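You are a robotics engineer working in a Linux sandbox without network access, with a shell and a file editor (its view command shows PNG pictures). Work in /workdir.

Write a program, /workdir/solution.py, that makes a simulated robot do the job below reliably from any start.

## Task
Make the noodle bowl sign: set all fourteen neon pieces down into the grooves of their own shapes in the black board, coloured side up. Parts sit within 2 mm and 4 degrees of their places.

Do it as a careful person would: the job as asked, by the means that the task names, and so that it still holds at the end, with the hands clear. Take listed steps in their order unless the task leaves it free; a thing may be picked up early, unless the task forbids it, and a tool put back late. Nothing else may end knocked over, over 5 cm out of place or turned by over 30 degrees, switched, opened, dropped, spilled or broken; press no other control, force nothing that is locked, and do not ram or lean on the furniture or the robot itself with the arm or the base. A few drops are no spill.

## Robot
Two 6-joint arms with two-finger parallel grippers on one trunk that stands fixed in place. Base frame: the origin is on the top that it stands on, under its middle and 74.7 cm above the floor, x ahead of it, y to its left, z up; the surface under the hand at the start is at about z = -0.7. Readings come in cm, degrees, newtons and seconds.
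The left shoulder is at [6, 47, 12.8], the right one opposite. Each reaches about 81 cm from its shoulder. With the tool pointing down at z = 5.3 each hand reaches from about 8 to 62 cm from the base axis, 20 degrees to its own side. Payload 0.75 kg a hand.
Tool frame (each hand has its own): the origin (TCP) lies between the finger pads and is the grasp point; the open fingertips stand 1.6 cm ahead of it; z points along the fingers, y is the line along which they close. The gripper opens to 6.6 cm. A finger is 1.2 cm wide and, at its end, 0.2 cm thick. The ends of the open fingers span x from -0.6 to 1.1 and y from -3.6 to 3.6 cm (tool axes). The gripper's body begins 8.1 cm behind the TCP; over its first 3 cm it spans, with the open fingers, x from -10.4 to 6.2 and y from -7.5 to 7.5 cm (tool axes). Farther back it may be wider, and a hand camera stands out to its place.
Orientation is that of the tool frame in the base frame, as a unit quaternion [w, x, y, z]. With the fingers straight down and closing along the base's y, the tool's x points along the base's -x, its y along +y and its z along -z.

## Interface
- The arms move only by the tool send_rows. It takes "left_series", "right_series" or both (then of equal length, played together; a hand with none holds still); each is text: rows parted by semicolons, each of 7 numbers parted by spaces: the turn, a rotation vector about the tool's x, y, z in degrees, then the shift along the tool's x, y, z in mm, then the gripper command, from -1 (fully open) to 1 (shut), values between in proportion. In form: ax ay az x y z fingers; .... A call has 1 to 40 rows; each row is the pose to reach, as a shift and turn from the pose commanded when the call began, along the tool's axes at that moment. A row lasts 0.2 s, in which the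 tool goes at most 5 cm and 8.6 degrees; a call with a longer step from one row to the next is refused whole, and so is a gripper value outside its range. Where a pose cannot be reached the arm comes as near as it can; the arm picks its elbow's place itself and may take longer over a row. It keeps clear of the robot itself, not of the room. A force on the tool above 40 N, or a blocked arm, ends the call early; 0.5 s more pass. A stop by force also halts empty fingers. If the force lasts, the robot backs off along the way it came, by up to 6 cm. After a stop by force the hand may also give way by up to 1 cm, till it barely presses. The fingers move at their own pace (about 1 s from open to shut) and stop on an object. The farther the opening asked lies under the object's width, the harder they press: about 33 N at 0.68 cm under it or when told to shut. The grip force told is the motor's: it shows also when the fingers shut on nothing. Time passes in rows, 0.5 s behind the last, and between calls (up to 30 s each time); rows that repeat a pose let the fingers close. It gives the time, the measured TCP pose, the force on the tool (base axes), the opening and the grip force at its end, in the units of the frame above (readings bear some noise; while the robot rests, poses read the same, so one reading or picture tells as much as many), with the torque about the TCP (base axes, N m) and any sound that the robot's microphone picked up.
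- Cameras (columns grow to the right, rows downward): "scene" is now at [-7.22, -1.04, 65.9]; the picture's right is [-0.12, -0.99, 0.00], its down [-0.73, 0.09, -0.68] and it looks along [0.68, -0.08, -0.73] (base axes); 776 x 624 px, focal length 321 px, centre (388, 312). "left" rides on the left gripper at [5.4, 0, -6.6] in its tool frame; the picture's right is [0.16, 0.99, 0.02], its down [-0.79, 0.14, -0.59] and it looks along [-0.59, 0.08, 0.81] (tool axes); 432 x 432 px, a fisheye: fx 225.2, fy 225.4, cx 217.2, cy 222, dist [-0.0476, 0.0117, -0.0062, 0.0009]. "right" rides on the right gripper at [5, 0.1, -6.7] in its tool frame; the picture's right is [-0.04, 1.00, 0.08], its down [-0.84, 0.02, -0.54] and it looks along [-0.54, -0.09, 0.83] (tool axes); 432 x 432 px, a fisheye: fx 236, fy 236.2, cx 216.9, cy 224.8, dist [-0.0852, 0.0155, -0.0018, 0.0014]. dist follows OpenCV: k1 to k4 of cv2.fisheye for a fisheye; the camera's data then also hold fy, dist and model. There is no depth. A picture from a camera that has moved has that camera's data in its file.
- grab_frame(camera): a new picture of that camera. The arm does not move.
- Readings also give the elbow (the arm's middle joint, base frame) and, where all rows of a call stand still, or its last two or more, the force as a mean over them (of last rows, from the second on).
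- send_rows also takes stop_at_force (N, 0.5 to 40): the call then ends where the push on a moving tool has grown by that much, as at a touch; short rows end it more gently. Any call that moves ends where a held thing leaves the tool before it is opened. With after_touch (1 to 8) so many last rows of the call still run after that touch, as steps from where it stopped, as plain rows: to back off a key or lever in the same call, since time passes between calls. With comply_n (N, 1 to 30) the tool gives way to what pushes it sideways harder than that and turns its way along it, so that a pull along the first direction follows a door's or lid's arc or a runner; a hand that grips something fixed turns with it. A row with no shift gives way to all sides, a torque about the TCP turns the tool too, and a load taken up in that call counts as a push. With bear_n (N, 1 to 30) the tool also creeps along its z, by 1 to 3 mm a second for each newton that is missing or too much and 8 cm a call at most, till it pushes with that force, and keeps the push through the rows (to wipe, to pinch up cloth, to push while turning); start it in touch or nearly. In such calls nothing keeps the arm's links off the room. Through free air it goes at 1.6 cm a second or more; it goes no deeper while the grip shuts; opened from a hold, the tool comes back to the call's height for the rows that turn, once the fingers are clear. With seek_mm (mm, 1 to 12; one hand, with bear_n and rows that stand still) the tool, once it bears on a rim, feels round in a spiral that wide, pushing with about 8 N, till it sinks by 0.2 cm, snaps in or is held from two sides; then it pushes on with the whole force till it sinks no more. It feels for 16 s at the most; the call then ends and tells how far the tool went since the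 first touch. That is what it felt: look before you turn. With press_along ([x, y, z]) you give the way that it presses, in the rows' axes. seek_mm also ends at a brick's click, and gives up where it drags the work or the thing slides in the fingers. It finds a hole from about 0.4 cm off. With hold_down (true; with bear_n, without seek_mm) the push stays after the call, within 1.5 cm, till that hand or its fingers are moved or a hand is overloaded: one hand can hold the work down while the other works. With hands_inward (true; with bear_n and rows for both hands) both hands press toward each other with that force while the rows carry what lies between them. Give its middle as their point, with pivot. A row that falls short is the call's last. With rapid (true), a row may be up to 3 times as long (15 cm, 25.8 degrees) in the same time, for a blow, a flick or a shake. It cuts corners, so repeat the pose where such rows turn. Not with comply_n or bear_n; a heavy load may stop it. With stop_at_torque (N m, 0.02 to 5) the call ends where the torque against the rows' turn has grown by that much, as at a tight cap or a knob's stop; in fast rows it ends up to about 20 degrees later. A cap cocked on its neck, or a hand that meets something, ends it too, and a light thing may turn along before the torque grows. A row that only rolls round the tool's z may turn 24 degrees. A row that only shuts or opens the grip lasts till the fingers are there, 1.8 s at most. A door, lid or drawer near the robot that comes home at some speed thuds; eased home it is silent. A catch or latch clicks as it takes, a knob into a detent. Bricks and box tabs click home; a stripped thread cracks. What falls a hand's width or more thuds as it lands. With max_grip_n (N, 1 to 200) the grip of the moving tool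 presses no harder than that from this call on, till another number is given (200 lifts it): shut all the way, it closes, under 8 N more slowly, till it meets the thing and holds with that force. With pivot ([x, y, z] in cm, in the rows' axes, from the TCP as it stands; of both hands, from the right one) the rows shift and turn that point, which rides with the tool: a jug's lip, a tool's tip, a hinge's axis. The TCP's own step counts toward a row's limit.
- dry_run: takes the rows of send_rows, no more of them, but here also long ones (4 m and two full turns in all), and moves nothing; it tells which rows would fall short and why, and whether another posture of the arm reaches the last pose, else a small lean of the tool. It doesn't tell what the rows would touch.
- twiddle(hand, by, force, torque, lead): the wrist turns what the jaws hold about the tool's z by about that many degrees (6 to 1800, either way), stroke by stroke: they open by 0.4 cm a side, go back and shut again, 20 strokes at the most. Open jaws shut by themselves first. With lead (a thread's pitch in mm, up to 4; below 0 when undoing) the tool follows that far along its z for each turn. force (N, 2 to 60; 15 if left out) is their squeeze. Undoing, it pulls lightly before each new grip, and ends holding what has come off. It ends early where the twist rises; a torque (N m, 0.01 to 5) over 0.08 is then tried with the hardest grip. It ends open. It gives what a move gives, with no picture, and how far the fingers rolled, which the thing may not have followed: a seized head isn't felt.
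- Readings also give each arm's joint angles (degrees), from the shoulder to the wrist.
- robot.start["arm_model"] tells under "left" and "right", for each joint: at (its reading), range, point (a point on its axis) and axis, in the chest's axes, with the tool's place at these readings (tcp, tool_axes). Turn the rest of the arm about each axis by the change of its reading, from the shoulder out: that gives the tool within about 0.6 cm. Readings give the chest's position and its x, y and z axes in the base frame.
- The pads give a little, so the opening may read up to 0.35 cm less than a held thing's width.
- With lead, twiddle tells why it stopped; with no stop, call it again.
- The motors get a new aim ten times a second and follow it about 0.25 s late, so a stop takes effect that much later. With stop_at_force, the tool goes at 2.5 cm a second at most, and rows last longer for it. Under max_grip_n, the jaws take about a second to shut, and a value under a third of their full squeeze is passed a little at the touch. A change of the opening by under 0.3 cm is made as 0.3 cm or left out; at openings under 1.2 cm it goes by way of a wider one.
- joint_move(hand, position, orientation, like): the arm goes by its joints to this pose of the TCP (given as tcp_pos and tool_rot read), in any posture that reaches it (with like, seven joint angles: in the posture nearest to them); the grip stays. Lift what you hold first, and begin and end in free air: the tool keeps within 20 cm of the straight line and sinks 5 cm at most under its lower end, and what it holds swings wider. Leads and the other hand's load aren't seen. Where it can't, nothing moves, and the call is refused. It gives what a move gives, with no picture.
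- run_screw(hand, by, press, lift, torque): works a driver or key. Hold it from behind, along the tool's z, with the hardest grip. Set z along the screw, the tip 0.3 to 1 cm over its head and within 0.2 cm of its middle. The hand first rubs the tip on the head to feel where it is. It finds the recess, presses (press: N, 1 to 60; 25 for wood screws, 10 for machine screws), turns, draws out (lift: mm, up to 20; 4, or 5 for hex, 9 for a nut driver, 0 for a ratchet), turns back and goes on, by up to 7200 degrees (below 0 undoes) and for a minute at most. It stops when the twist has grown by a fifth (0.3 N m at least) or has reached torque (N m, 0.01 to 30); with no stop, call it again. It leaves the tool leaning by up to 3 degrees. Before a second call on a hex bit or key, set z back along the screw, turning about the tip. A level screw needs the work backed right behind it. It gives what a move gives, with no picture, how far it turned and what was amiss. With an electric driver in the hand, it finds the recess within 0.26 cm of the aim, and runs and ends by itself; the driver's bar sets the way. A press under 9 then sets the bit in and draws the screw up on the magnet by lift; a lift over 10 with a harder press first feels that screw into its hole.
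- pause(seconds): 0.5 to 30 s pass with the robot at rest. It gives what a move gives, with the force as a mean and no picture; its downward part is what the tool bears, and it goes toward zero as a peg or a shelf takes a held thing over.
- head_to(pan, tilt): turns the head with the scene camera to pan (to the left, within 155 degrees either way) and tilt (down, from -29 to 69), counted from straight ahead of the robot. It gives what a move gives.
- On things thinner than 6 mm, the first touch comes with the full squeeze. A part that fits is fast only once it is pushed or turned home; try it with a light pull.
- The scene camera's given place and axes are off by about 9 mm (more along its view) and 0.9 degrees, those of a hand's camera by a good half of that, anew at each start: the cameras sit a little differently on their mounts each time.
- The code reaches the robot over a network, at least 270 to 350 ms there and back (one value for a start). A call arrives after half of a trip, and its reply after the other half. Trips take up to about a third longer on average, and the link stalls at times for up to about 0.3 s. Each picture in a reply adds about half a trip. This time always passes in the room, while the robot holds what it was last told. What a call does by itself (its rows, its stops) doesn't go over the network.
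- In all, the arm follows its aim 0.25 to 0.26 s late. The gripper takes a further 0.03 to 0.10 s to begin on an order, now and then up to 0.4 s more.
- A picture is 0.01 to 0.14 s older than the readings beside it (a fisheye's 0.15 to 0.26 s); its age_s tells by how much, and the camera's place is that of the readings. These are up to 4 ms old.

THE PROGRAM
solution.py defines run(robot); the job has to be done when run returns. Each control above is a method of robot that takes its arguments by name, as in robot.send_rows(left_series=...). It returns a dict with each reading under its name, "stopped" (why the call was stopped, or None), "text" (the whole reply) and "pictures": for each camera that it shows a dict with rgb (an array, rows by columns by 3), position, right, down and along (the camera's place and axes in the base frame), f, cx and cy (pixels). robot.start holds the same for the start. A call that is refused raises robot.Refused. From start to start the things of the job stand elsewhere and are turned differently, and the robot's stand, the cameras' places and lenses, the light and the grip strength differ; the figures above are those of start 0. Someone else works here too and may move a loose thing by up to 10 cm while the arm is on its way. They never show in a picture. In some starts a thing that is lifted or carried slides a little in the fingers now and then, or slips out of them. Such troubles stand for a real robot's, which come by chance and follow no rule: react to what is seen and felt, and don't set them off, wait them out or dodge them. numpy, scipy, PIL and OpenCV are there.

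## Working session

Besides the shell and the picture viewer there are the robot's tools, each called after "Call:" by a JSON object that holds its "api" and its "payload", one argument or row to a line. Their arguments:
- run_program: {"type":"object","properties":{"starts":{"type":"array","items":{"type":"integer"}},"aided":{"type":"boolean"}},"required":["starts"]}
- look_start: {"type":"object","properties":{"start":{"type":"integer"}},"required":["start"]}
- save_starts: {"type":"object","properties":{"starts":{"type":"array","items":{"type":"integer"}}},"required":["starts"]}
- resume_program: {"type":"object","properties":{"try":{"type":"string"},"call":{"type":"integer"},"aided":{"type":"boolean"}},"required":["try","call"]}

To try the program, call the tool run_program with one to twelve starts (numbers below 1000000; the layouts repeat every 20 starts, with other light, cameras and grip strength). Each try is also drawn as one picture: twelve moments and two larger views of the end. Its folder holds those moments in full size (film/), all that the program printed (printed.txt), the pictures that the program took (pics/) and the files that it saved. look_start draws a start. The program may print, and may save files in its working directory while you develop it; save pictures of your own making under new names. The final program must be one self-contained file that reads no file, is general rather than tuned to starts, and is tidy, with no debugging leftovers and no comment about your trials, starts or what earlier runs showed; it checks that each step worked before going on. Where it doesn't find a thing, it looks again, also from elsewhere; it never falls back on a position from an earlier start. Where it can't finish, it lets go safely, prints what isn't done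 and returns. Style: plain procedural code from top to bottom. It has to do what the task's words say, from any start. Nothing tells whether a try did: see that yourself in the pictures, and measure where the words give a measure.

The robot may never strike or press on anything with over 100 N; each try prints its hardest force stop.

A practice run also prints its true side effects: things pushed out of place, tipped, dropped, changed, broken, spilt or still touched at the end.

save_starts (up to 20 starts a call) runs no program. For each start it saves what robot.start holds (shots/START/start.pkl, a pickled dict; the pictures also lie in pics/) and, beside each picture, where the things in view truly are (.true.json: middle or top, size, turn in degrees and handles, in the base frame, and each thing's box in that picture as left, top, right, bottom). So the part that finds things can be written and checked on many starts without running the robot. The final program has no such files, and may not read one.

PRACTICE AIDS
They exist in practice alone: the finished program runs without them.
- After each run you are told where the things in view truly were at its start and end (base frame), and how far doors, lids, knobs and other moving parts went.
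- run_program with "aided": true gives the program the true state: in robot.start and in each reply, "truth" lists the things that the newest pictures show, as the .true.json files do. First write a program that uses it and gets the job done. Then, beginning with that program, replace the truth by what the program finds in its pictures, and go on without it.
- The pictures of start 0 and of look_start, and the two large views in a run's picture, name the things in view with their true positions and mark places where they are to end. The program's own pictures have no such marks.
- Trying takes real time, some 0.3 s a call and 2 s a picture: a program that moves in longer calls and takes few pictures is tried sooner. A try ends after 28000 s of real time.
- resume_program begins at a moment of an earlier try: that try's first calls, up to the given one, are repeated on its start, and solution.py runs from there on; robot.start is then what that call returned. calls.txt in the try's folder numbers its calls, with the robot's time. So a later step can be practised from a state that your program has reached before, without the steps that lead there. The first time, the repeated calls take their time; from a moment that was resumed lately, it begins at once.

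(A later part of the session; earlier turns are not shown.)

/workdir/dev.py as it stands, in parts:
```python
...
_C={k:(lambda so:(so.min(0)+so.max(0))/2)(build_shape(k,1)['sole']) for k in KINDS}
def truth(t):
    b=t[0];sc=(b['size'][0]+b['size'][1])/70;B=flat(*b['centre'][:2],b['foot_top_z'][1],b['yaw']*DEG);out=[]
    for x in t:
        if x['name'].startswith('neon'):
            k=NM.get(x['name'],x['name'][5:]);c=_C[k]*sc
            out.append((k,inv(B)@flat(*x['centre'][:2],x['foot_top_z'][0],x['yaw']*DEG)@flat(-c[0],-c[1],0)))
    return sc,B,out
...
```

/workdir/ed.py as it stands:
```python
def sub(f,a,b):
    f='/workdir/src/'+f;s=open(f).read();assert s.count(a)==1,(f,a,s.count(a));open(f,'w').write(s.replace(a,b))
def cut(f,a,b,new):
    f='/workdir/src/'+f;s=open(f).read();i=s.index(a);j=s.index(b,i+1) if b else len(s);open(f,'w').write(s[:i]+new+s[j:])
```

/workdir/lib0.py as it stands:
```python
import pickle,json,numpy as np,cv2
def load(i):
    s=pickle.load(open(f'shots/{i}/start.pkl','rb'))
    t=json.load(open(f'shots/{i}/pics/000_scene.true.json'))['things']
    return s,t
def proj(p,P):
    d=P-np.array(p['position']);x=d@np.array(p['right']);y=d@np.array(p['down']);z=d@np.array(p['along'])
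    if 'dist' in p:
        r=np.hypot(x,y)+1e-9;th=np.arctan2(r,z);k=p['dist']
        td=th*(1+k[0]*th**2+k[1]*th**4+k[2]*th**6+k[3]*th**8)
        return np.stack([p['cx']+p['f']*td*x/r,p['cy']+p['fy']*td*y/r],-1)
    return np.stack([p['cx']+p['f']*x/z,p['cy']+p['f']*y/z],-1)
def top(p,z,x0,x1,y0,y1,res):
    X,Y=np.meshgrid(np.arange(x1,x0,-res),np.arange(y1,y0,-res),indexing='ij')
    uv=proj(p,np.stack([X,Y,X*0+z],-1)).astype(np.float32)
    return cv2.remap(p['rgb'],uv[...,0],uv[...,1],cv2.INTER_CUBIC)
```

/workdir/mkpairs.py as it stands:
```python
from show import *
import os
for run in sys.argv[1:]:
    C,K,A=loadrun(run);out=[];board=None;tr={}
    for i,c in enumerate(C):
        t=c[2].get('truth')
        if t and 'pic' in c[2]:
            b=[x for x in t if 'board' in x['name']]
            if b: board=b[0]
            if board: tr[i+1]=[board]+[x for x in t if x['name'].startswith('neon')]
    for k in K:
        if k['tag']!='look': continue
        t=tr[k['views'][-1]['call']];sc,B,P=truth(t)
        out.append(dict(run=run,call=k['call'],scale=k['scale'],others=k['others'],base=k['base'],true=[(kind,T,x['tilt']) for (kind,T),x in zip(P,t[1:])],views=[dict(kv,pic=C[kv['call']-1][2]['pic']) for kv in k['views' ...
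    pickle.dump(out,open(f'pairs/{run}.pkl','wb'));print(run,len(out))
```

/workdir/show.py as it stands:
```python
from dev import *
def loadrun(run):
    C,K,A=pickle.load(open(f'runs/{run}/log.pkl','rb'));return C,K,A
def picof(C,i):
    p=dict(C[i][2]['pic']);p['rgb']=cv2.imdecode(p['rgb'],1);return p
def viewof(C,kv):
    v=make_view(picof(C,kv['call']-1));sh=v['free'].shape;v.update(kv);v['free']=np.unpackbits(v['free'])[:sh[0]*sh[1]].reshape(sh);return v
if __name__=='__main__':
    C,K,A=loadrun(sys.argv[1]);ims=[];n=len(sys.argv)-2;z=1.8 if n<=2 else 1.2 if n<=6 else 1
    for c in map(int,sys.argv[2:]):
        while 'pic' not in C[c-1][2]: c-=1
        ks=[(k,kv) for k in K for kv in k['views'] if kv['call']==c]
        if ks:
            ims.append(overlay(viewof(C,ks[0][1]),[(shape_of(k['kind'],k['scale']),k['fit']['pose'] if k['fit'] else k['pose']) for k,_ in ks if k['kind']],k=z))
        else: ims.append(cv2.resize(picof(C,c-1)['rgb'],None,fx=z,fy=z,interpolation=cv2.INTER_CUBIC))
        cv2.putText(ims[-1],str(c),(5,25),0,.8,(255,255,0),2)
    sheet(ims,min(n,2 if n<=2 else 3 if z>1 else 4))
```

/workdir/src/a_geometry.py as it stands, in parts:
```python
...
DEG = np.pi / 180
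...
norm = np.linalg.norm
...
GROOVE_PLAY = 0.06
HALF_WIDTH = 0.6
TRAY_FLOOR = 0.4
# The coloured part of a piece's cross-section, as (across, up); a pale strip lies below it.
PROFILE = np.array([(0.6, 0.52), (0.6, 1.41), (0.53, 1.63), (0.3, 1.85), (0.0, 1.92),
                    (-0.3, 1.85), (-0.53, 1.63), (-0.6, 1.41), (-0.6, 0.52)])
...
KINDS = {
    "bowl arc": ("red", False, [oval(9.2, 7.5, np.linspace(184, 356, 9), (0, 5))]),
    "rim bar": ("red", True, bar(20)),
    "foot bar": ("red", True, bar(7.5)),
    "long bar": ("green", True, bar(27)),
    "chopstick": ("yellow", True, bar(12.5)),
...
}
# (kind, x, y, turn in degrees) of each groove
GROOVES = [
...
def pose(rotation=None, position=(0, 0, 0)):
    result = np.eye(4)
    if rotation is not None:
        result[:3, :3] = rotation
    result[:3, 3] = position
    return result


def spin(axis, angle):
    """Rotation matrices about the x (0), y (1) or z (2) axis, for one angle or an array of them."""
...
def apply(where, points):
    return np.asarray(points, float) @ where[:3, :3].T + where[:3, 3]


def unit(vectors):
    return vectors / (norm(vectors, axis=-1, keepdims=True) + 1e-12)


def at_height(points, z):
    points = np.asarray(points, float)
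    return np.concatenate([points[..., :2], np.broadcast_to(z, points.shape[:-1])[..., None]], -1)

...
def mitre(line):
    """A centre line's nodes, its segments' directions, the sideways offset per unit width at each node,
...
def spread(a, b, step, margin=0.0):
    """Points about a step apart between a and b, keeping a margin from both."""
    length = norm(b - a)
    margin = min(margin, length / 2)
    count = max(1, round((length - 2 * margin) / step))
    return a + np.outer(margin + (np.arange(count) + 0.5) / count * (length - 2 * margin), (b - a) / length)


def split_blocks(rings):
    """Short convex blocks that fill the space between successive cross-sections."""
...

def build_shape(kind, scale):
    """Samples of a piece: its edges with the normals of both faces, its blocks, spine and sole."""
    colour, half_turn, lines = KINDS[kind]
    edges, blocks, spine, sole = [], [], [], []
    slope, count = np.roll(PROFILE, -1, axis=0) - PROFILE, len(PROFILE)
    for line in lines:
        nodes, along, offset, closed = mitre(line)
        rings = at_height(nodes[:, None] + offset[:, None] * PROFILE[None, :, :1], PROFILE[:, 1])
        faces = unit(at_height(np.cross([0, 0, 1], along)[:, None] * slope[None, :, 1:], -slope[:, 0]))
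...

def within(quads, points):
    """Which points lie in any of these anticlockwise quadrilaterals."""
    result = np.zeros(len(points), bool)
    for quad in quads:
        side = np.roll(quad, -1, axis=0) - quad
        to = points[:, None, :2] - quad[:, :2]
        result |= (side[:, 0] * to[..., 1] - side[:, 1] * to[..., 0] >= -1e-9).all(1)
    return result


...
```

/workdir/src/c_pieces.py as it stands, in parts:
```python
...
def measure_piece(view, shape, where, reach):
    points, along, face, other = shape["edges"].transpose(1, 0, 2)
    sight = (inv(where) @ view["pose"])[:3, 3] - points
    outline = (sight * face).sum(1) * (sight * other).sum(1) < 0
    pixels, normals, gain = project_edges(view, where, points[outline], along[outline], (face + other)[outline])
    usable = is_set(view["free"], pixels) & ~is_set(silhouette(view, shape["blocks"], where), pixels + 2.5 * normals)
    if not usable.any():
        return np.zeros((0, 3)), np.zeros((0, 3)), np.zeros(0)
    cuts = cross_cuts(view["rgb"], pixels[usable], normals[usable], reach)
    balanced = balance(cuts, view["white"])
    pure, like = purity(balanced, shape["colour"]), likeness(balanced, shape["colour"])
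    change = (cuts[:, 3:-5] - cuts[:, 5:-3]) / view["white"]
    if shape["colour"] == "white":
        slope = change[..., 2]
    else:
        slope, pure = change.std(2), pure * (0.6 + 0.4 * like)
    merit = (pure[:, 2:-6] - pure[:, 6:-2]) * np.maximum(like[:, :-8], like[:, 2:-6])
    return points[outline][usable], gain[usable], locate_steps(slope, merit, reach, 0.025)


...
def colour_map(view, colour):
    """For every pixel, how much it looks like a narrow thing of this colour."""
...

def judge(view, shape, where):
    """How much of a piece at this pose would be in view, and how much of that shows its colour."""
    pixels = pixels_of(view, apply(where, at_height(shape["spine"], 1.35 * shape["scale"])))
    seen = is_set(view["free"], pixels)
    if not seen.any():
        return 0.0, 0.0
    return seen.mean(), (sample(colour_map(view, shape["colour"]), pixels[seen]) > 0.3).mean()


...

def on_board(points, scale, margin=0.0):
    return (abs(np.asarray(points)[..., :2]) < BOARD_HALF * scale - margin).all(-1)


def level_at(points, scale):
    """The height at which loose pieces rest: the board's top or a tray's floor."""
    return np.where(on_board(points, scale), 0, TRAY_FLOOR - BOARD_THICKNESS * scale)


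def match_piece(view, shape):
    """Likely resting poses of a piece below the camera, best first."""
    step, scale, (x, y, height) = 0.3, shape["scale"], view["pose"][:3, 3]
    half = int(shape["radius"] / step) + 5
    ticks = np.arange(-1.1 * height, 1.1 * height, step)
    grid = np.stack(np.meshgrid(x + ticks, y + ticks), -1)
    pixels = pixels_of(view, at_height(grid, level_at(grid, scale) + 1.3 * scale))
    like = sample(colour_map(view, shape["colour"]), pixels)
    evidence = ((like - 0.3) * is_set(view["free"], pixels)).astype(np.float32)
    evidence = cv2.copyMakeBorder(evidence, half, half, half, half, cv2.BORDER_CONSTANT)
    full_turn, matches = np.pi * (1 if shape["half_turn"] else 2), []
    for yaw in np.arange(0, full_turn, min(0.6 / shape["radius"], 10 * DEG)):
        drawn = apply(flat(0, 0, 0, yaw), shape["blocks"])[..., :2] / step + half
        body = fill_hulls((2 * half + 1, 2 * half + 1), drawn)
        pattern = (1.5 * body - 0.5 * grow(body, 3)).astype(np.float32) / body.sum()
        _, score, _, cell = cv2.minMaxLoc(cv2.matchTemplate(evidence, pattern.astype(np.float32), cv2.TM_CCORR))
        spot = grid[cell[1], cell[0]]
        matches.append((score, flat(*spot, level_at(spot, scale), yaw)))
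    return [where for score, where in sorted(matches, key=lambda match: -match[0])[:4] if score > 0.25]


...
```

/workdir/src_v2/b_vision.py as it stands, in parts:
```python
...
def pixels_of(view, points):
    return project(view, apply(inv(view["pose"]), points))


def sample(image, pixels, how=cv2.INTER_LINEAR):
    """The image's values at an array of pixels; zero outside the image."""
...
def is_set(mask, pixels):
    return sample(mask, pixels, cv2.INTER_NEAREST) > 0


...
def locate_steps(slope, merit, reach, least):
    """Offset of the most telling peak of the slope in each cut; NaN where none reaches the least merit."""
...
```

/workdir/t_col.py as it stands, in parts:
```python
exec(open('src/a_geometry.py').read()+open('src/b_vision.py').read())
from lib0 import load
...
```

View /workdir/v/m.png

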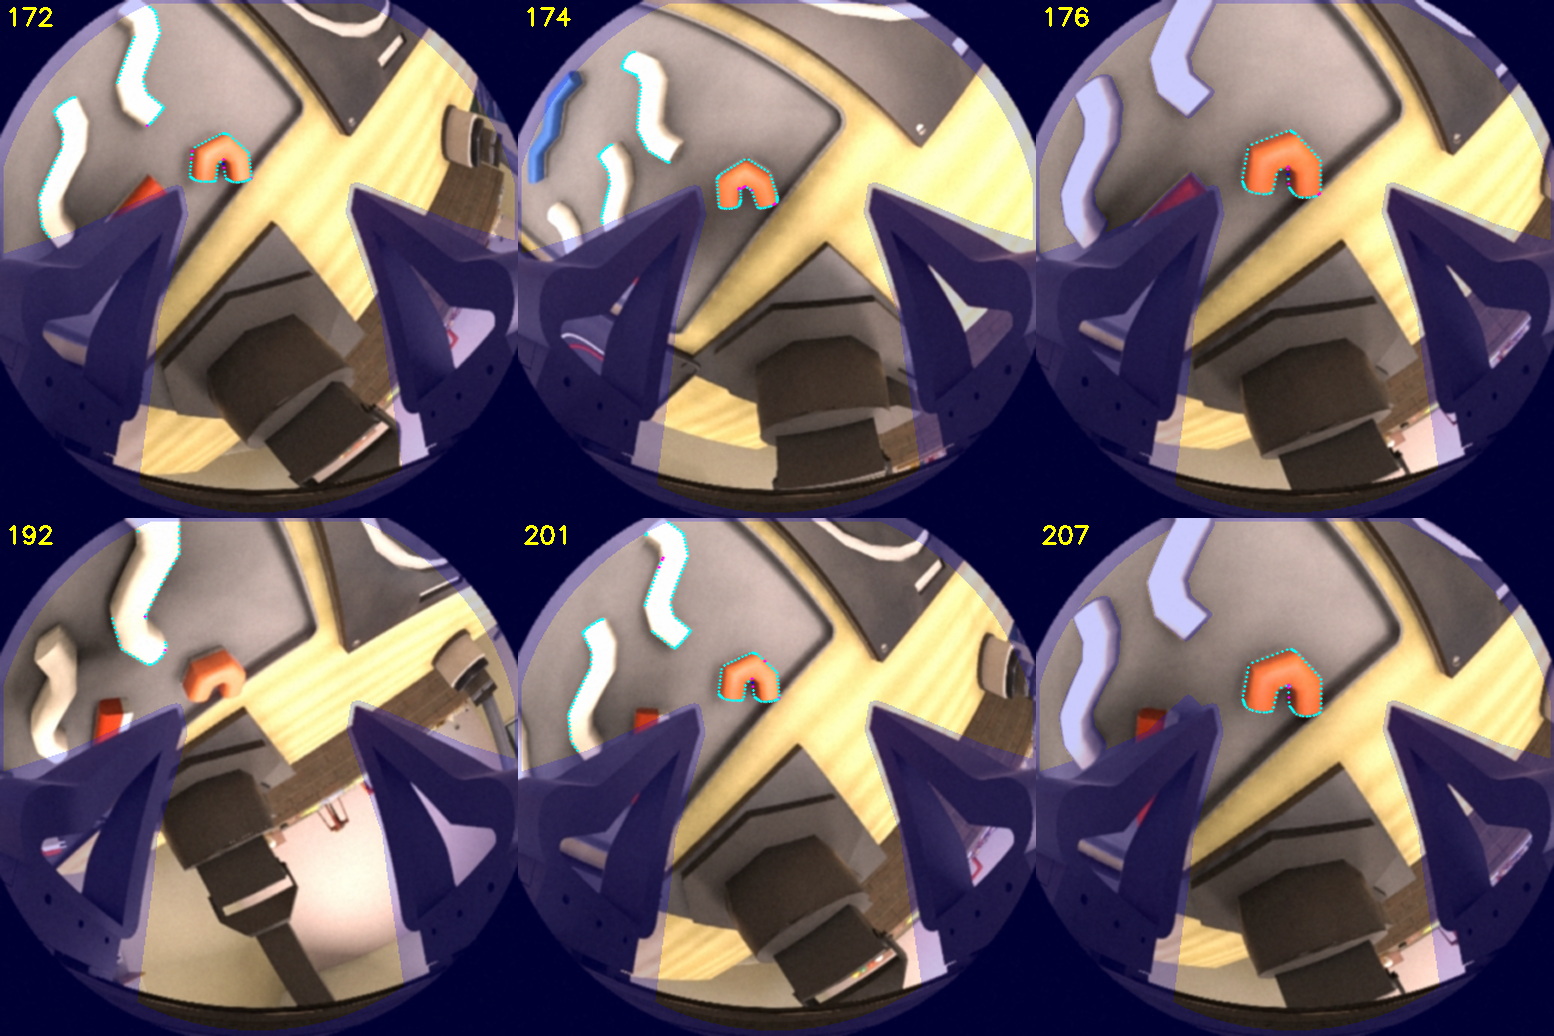

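```bash
cd /workdir && for s in 2 11 14 16; do echo "# $s"; grep -E "=====|FAIL|STOPPED|REFUSED|Error|LOST|NOT |SEARCH|FORCED" runs/011_start$s/notes.txt | sed 's/===== //; s/ lean.*//; s/tilt //; s/(1 is at the shoulder)//' | cut -c1-100 | head -75 | tr '\n' '|'; echo; done; python3 - <<'E'
from lib0 import load
s,t=load(0);print([j['range'] for j in s['arm_model']['left']['joints']] if 'joints' in s['arm_model']['left'] else s['arm_model']['left'])
E
```

```text
# 2
47 SEARCH 14|86 letter P right None 4.5 12 0|113 letter P left 10 1.5 0 0|141 letter H right None 2.1 0 0|167 letter H left 11 1.4 24 0|196 foot bar left None 1.2 0 0|202 FORCED DROP foot bar 4 29|214 foot bar left None 1.2 0 0|239 foot bar right 2 0.4 0 0|269 accent hook left None 3.0 0 0|294 accent hook right 13 2.3 35 0|329 LOST rim bar|329 SEARCH 1|371 LOST rim bar|371 SEARCH 1|409 rim bar right 1 0.4 0 0|417 FORCED DROP rim bar 36 53|425 NOT SEATED|429 rim bar right 1 0.4 0 0|441 GRIP FAILED|445 rim bar right 1 0.4 0 0|460 GRIP FAILED|464 rim bar right 1 0.4 0 0|473 NOT DOWN [-1.5 -2.2 -3.4  0.5 -0.1  0.2]|473 GRIP FAILED|477 rim bar right 1 0.4 0 0|489 GRIP FAILED|493 rim bar right 1 0.4 0 0|506 GRIP FAILED|511 bowl arc left None 3.9 0 0|531 SEARCH 1|560 bowl arc right None 3.6 0 0|586 bowl arc right None 3.6 0 0|615 bowl arc right None 3.6 0 0|644 bowl arc right None 3.6 0 0|674 bowl arc right None 3.6 0 0|702 bowl arc right None 3.6 0 0|728 bowl arc right None 3.6 0 0|757 zigzag left None 3.5 0 0|763 FORCED DROP zigzag 15 50|775 zigzag left None 3.5 0 0|801 zigzag left None 3.5 0 0|827 zigzag left None 3.5 0 0|855 zigzag left None 3.5 0 0|882 zigzag left None 3.5 0 0|909 zigzag left None 3.5 0 0|936 zigzag left None 3.5 0 0|963 steam wave left 9 0.5 0 0|969 FORCED DROP steam wave 20 33|977 NOT SEATED|981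 steam wave left 9 0.5 0 0|1007 steam wave left None 2.1 0 0|1032 steam wave left None 2.1 0 0|1060 steam wave left None 2.1 0 0|1087 steam wave left None 2.1 0 0|1117 steam wave left None 2.1 0 0|1143 steam wave left None 2.1 0 0|1170 steam wave left None 2.1 0 0|1197 steam wave left None 2.1 0 0|1204 NOT DOWN [ -1.4   1.7 -16.8  -0.1  -0.3   0.0]|1204 GRIP FAILED|1208 steam wave left None 2.3 0 0|1233 steam wave left None 2.3 0 0|1263 steam wave left None 2.3 0 0|1291 steam wave left None 2.3 0 0|1319 steam wave left None 2.3 0 0|1349 steam wave left None 2.3 0 0|1377 steam wave left None 2.3 0 0|1404 chopstick right 4 1.6 30 0|1413 FORCED DROP chopstick 24 36|1421 NOT SEATED|1425 chopstick right 4 1.8 30 0|1454 letter O right 12 3.4 35 0|1464 FORCED DROP letter O 16 49|1472 NOT SEATED|
# 11
47 SEARCH 14|68 accent hook left None 1.4 12 0|93 accent hook right 13 0.3 0 0|121 letter H right 11 0.4 0 0|128 FORCED DROP letter H 7 53|136 NOT SEATED|136 SEARCH 1|144 letter H right 11 0.4 0 0|170 long bar right 3 0.5 0 0|178 FORCED DROP long bar 10 27|179 STOPPED send_rows stopped in row 7 (right hand): the held thing left the tool; the commanded pos|187 NOT SEATED|191 rim bar right 1 1.0 12 0|198 FORCED DROP rim bar 30 33|206 NOT SEATED|210 rim bar right 1 1.3 12 0|239 long bar right 3 1.0 0 0|266 letter O right 12 1.2 0 0|293 letter P right 10 1.5 0 0|301 FORCED DROP letter P 12 21|302 STOPPED send_rows stopped in row 6 (right hand): the held thing left the tool; the commanded pos|310 NOT SEATED|314 chopstick right 5 1.5 12 0|339 letter P right 10 2.0 0 0|366 chopstick right 4 3.1 30 0|392 NOT SEATED|397 chopstick left 4 2.5 35 0|428 foot bar left 2 0.4 0 0|438 FORCED DROP foot bar 51 55|447 NOT SEATED|451 foot bar left 2 0.4 0 0|478 zigzag left 6 0.9 0 0|509 steam wave left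 7 1.0 0 0|520 FORCED DROP steam wave 32 47|532 LOST steam wave|532 NOT SEATED|532 SEARCH 1|582 steam wave left 7 1.0 0 0|612 bowl arc left 0 1.8 0 0|624 FORCED DROP bowl arc 5 27|632 NOT SEATED|636 bowl arc left 0 1.8 0 0|669 LOST steam wave|669 SEARCH 1|723 LOST steam wave|723 SEARCH 1|777 LOST steam wave|781 steam wave left 8 3.1 35 0|792 FORCED DROP steam wave 9 27|800 NOT SEATED|804 steam wave left 8 2.5 -24 0|858 LOST rim bar|
# 14
47 SEARCH 14|64 accent hook left 13 1.4 0 0|96 foot bar left 2 0.5 0 0|104 FORCED DROP foot bar 26 30|112 NOT SEATED|116 foot bar left 2 0.4 0 0|127 GRIP FAILED|131 foot bar left 2 0.4 0 0|142 GRIP FAILED|146 foot bar left 2 0.4 0 0|157 GRIP FAILED|161 foot bar left 2 0.4 0 0|173 GRIP FAILED|177 foot bar left 2 0.4 0 0|191 GRIP FAILED|195 foot bar left 2 0.4 0 0|208 GRIP FAILED|212 foot bar left 2 0.4 0 0|225 GRIP FAILED|229 zigzag left 6 0.9 0 0|237 FORCED DROP zigzag 37 68|250 LOST zigzag|250 NOT SEATED|250 SEARCH 1|329 letter H right 11 0.4 0 0|336 FORCED DROP letter H 21 29|344 NOT SEATED|348 letter H right 11 0.4 0 0|376 chopstick right 4 0.4 0 0|388 FORCED DROP chopstick 8 26|396 NOT SEATED|400 chopstick right 4 0.4 0 0|408 FORCED DROP chopstick 16 27|416 NOT SEATED|424 chopstick right 4 0.6 0 0|455 LOST long bar|455 SEARCH 2|534 bowl arc left 0 1.8 0 0|564 steam wave left 9 2.4 35 0|593 steam wave left 8 2.7 35 0|604 FORCED DROP steam wave 31 35|616 LOST steam wave|616 NOT SEATED|616 SEARCH 2|699 LOST long bar|699 SEARCH 3|778 steam wave left 8 2.7 35 0|801 NOT SEATED|807 steam wave right 8 1.4 12 0|840 LOST long bar|844 chopstick right 5 0.7 0 0|873 letter P right 10 1.5 0 0|900 rim bar right 1 2.6 35 0|911 FORCED DROP rim bar 21 47|919 NOT SEATED|923 long bar right 3 0.6 0 0|932 FORCED DROP long bar 9 33|940 NOT SEATED|944 long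 bar right 3 1.1 0 0|971 NOT SEATED|976 long bar left 3 0.5 0 0|1005 rim bar right 1 2.8 30 0|1031 letter O right 12 3.6 -24 0|
# 16
47 SEARCH 14|86 accent hook left None 1.4 12 0|113 accent hook right 13 0.3 0 0|140 letter H right 11 0.4 0 0|173 LOST long bar|173 SEARCH 1|215 LOST long bar|215 SEARCH 1|231 LOST long bar|231 SEARCH 1|273 LOST long bar|273 SEARCH 1|315 LOST long bar|323 LOST rim bar|331 LOST long bar|339 LOST rim bar|347 LOST long bar|355 LOST rim bar|363 LOST long bar|371 LOST rim bar|375 letter O right 12 1.2 0 0|383 FORCED DROP letter O 9 73|391 NOT SEATED|395 chopstick right 5 1.3 12 0|403 FORCED DROP chopstick 32 44|411 NOT SEATED|415 chopstick right 5 1.3 12 0|427 GRIP FAILED|431 chopstick right 5 1.3 12 0|444 GRIP FAILED|448 chopstick right 5 1.3 12 0|460 GRIP FAILED|464 chopstick right 5 1.3 12 0|479 GRIP FAILED|483 chopstick right 5 1.3 12 0|498 GRIP FAILED|502 chopstick right 5 1.3 12 0|514 GRIP FAILED|518 chopstick right 5 1.3 12 0|531 GRIP FAILED|535 chopstick right 5 1.3 12 0|545 FORCED DROP chopstick 30 44|553 NOT SEATED|557 chopstick right 5 1.3 12 0|584 rim bar right 1 0.9 12 0|608 NOT SEATED|613 rim bar left 1 0.4 0 0|641 foot bar left 2 0.4 0 0|650 FORCED DROP foot bar 21 51|662 NOT SEATED|666 steam wave left 7 0.5 0 0|693 foot bar left 2 0.5 0 0|701 NOT DOWN [-0.5  2.8 -5.6 -0.9 -0.3 -0.0]|701 GRIP FAILED|705 foot bar left 2 0.5 0 0|714 NOT DOWN [-0.3  3.9 -6.2 -1.0 -0.3  0.0]|714 GRIP FAILED|718 foot bar left 2 0.5 0 0|727 NOT DOWN [ 1.4 -4.6  5.6  1.3  0.5  0.2]|727 GRIP FAILED|731 foot bar left 2 0.5 0 0|740 NOT DOWN [-0.2  3.2 -6.6 -1.0 -0.1  0.2]|740 GRIP FAILED|744 foot bar left 2 0.5 0 0|753 NOT DOWN [-0.2  1.1 -3.8 -0.5 -0.2 -0.1]|753 GRIP FAILED|757 foot bar left 2 0.5 0 0|766 NOT DOWN [ 1.1  2.2 -5.0 -0.7 -0.1 -0.1]|766 GRIP FAILED|770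 foot bar left 2 0.5 0 0|781 NOT DOWN [ 0.1  2.6 -5.2 -0.8  0.0 -0.1]|781 GRIP FAILED|785 steam wave left 8 0.6 0 0|817 steam wave left 9 0.7 0 0|845 zigzag left 6 0.9 0 0|
{'at': [54.27, 27.87, 0.0, 55.44, 0.08, 98.07, 53.68], 'range': [[-175.0, 175.0], [-104.0, 70.0], [0.0, 0.0], [2.0, 178.0], [-175.0, 175.0], [-105.0, 126.0], [-175.0, 175.0]], 'point': [[6.0, 47.0, -4.8], [6.0, 47.0, 0.0], [6.0, 47.0, 0.0], [17.26, 31.34, 23.74], [28.86, 15.22, 26.07], [34.66, 7.16, 27.24], [34.51, 7.35, 16.77]], 'axis': [[0.0, 0.0, -1.0], [0.8117, 0.584, 0.0], [0.0, 0.0, 0.0], [0.8117, 0.584, 0.0], [-0.58, 0.8062, -0.1166], [0.8118, 0.5839, -0.0014], [0.0152, -0.0187, 0.9997]], 'slides': [False, False, False, False, False, False, False], 'tcp': [34.37, 7.53, 7.27], 'tool_axes': [[-0.9999, 0.0094, 0.0146], [0.0097, 0.9998, 0.0186], [-0.0144, 0.0187, -0.9997]]}
```

```bash
cd /workdir && grep -h "UNCONF" runs/011_start{16,14,2,11}/notes.txt | grep -E "(long|rim) bar [0-9a-zA-Z]* True" | head -20; python3 show.py 011_start16 167 169 171 173 317 319
```

```text
169 UNCONFIRMED long bar None True False [1.0 1.0 0.0] 0.56 -0.7
173 UNCONFIRMED long bar None True True [1.0 1.0 1.0] 0.59 -0.8
211 UNCONFIRMED long bar None True False [1.0 1.0 0.0] 0.58 -0.7
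215 UNCONFIRMED long bar None True True [1.0 1.0 1.0] 0.59 -0.8
227 UNCONFIRMED long bar None True False [1.0 1.0 0.0] 0.55 -0.8
231 UNCONFIRMED long bar None True True [1.0 1.0 1.0] 0.56 -0.7
269 UNCONFIRMED long bar None True True [1.0 1.0 0.0] 0.56 -0.8
273 UNCONFIRMED long bar None True True [1.0 1.0 1.0] 0.58 -0.8
311 UNCONFIRMED long bar None True False [1.0 1.0 0.0] 0.55 -0.8
315 UNCONFIRMED long bar None True True [1.0 1.0 1.0] 0.62 -0.8
319 UNCONFIRMED rim bar None True True [1.0 1.0 1.0] 0.58 -0.8
323 UNCONFIRMED rim bar None True True [1.0 1.0 1.0] 0.59 -0.7
327 UNCONFIRMED long bar None True True [1.0 1.0 0.0] 0.56 -0.8
331 UNCONFIRMED long bar None True True [1.0 1.0 1.0] 0.58 -0.8
335 UNCONFIRMED rim bar None True True [1.0 1.0 1.0] 0.57 -0.7
339 UNCONFIRMED rim bar None True True [1.0 1.0 1.0] 0.58 -0.8
343 UNCONFIRMED long bar None True True [1.0 1.0 0.0] 0.56 -0.7
347 UNCONFIRMED long bar None True True [1.0 1.0 1.0] 0.59 -0.8
351 UNCONFIRMED rim bar None True True [1.0 1.0 1.0] 0.52 -0.7
355 UNCONFIRMED rim bar None True True [1.0 1.0 1.0] 0.58 -0.8
```

View /workdir/v/m.png

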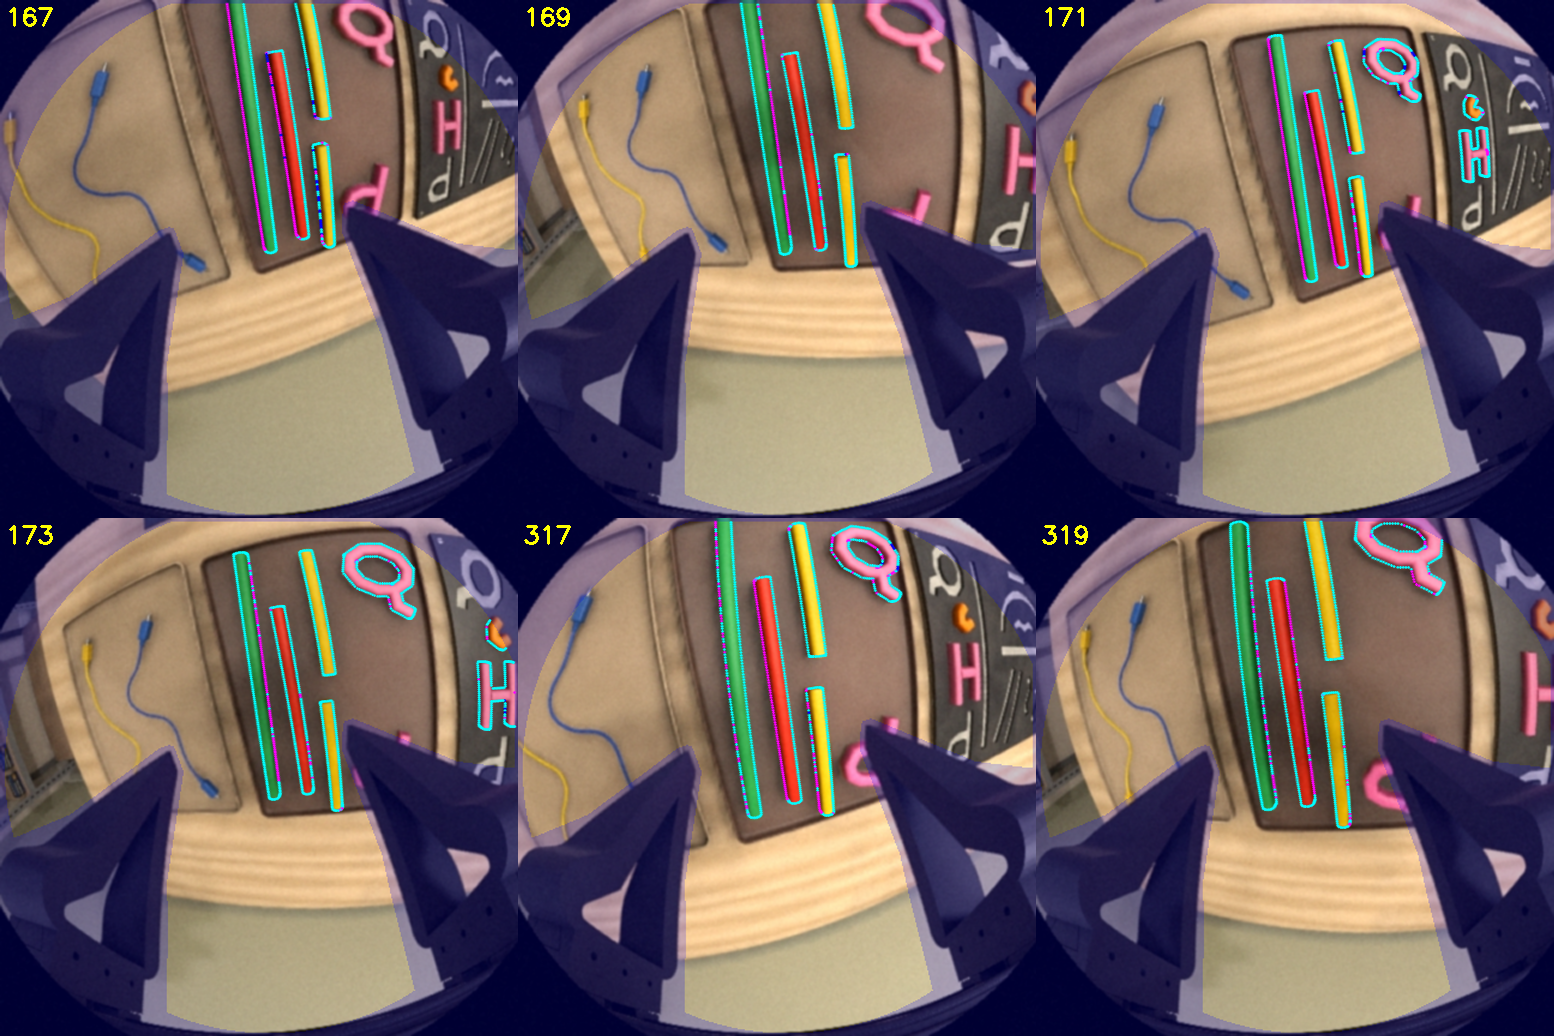

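```bash
cd /workdir && python3 - <<'E'
from ed import *
# ---- shapes
sub('a_geometry.py','''HALF_WIDTH = 0.6
''','''HALF_WIDTH = 0.6
PIECE_HEIGHT = 1.92
CORE_HEIGHT = 1.35
''')
sub('a_geometry.py','''# (kind, x, y, turn in degrees) of each groove''','''# Narrow pieces can fall on their side: (turn in degrees that lays that side along x, height of the middle then).
SIDES = {"rim bar": (0, 0.6), "foot bar": (0, 0.6), "long bar": (0, 0.6), "chopstick": (0, 0.6),
         "zigzag": (0, 1.16), "steam wave": (101, 1.09)}
# (kind, x, y, turn in degrees) of each groove''')
cut('a_geometry.py','def build_shape(','def within(','''def sample_tube(line, profile):
    """Samples of a profile swept along a centre line: edges (point, direction, both faces' normals), blocks,
    spine and the outline of the sole."""
    edges, spine, sole = [], [], []
    slope, count = np.roll(profile, -1, axis=0) - profile, len(profile)
    nodes, along, offset, closed = mitre(line)
    rings = at_height(nodes[:, None] + offset[:, None] * profile[None, :, :1], profile[:, 1])
    faces = unit(at_height(np.cross([0, 0, 1], along)[:, None] * slope[None, :, 1:], -slope[:, 0]))
    bands = [faces[-1] if closed else np.tile(-along[0], (count, 1)), *faces, np.tile(along[-1], (count, 1))]
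    for k in range(count):
        for i in range(len(along)):
            edges += [(point, along[i], faces[i, k - 1], faces[i, k])
                      for point in spread(rings[i, k], rings[i + 1, k], 0.22, 0.04)]
        for i in range(len(nodes) - closed):
            a, b = rings[i, k], rings[i, (k + 1) % count]
            edges += [(point, unit(b - a), bands[i][k], bands[i + 1][k]) for point in spread(a, b, 0.14, 0.03)]
    for i in range(len(along)):
        spine += list(spread(nodes[i], nodes[i + 1], 0.25))
        corners = at_height([rings[i, 0], rings[i + 1, 0], rings[i + 1, -1], rings[i, -1]], 0)
        for a, b in zip(corners, np.roll(corners, -1, axis=0)):
            sole += [a, *spread(a, b, 0.3)]
    return edges, split_blocks(rings), spine, sole


def build_shape(kind, scale, side=0):
    """The model of a piece that stands upright, or lies on its right (1) or left (-1) side."""
    colour, half_turn, lines = KINDS[kind]
    profile, posture = PROFILE * scale, np.eye(4)
    if colour == "white":
        profile[[0, -1], 1] = 0
    if side:
        turn, height = SIDES[kind]
        posture = pose(spin(0, side * np.pi / 2) @ spin(2, turn * DEG), (0, side * CORE_HEIGHT * scale, height * scale))
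    tubes = [sample_tube(np.multiply(line, scale), profile) for line in lines]
    edges, blocks, spine, sole = (np.concatenate(part) for part in zip(*tubes))
    edges = np.hstack([apply(posture, edges[:, :1]), edges[:, 1:] @ posture[:3, :3].T])
    core = apply(posture, at_height(spine, CORE_HEIGHT * scale))
    if side:
        sole = at_height(apply(posture, np.vstack([sole, at_height(sole, PIECE_HEIGHT * scale)])), 0)
    # Lower edges lie in shade and count for less; on white or behind the pale strip they do not show at all.
    upper = edges[:, 0, 2] > core[cKDTree(core).query(edges[:, 0])[1], 2] - 0.15
    trust = np.where(upper, 1, 0 if side or colour == "white" else 0.4)
    return {"kind": kind, "colour": colour, "scale": scale, "side": side, "posture": posture,
            "half_turn": half_turn and not side, "straight": sum(map(len, lines)) == 2,
            "edges": edges[trust > 0], "trust": trust[trust > 0], "blocks": apply(posture, blocks),
            "core": core, "spine": at_height(core, 0), "sole": sole,
            "radius": norm(sole, axis=1).max(), "span": np.ptp(core, axis=0)[:2]}


''')
# ---- vision
sub('c_pieces.py','''    return points[outline][usable], gain[usable], locate_steps(slope, merit, reach, 0.025)''','''    trust = shape["trust"][outline][usable]
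    return points[outline][usable], gain[usable] * trust[:, None], locate_steps(slope, merit, reach, 0.025) * trust''')
cut('c_pieces.py','def judge(','def on_board(','''def share_in_colour(view, colour, points):
    """How many of these points are in view, and how many of those show this colour."""
    pixels = pixels_of(view, points)
    seen = is_set(view["free"], pixels)
    if not seen.any():
        return 0.0, 0.0
    return seen.mean(), (sample(colour_map(view, colour), pixels[seen]) > 0.3).mean()


def judge(view, shape, where):
    return share_in_colour(view, shape["colour"], apply(where, shape["core"]))


def ending_of(views, shape, where):
    """For what looks straight from above: 1 if it is seen to stop at both ends, -1 if its colour runs on past one,
    and 0 if one is hidden."""
    if not (shape["straight"] or shape["side"]):
        return 1
    ends = shape["core"][[0, -1], None]
    beyond = apply(where, ends + np.sign(ends) * [(0.5, 0, 0), (0.8, 0, 0), (1.1, 0, 0)])
    stops = runs = np.zeros(2, bool)
    for view in views:
        pixels = pixels_of(view, beyond)
        free, coloured = is_set(view["free"], pixels), sample(colour_map(view, shape["colour"]), pixels) > 0.3
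        stops, runs = stops | (free & ~coloured).any(1), runs | (free & coloured).all(1)
    return np.where(stops, 1, -1 * runs).min()


''')
sub('c_pieces.py','level_at(grid, scale) + 1.3 * scale','level_at(grid, scale) + shape["core"][:, 2].mean()')
E
python3 - <<'E'
from dev import *
for k,s in (('steam wave',1),('zigzag',1),('zigzag',-1),('foot bar',1)):
    sh=build_shape(k,1,s);b=sh['blocks'].reshape(-1,3);print(k,s,b.min(0),b.max(0),sorted(set(np.round(b[b[:,2]<.12][:,0],1))),sh['core'][[0,-1]],sh['radius'])
E
sed -i 's/^def truth(t):/def truth(t):/' dev.py; python3 mkpairs.py 011_start2 011_start5 011_start11 011_start14 011_start16 011_start19; du -sh pairs runs; df -h . | tail -1
```

```text
steam wave 1 [-3.74 -0.57 -0.  ] [3.74 1.35 2.18] [np.float64(-3.0), np.float64(-2.9), np.float64(1.2)] [[ 3.24  0.    1.65]
 [-3.24  0.    0.53]] 3.978558547674478
zigzag 1 [-4.65 -0.57  0.  ] [4.65 0.83 2.32] [np.float64(-2.2), np.float64(2.2)] [[-4.29  0.    1.61]
 [ 4.29  0.    1.61]] 4.840353642196683
zigzag -1 [-4.65 -0.83  0.  ] [4.65 0.57 2.32] [np.float64(-4.2), np.float64(0.0), np.float64(4.2)] [[-4.29  0.    0.71]
 [ 4.29  0.    0.71]] 4.840353642196683
foot bar 1 [-3.75 -0.57  0.  ] [3.75 0.83 1.2 ] [np.float64(-3.8), np.float64(-2.5), np.float64(-1.2), np.float64(0.0), np.float64(1.2), np.float64(2.5), np.float64(3.8)] [[-3.62  0.    0.6 ]
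 [ 3.62  0.    0.6 ]] 3.9855990766759266
011_start2 153
011_start5 69
011_start11 100
369M	pairs
3.3G	runs
/dev/vda        252G  6.0G   76G   8% /Traceback (most recent call last):
  File "/workdir/mkpairs.py", line 13, in <module>
    t=tr[k['views'][-1]['call']];sc,B,P=truth(t)
      ~~^^^^^^^^^^^^^^^^^^^^^^^^
KeyError: 246
```

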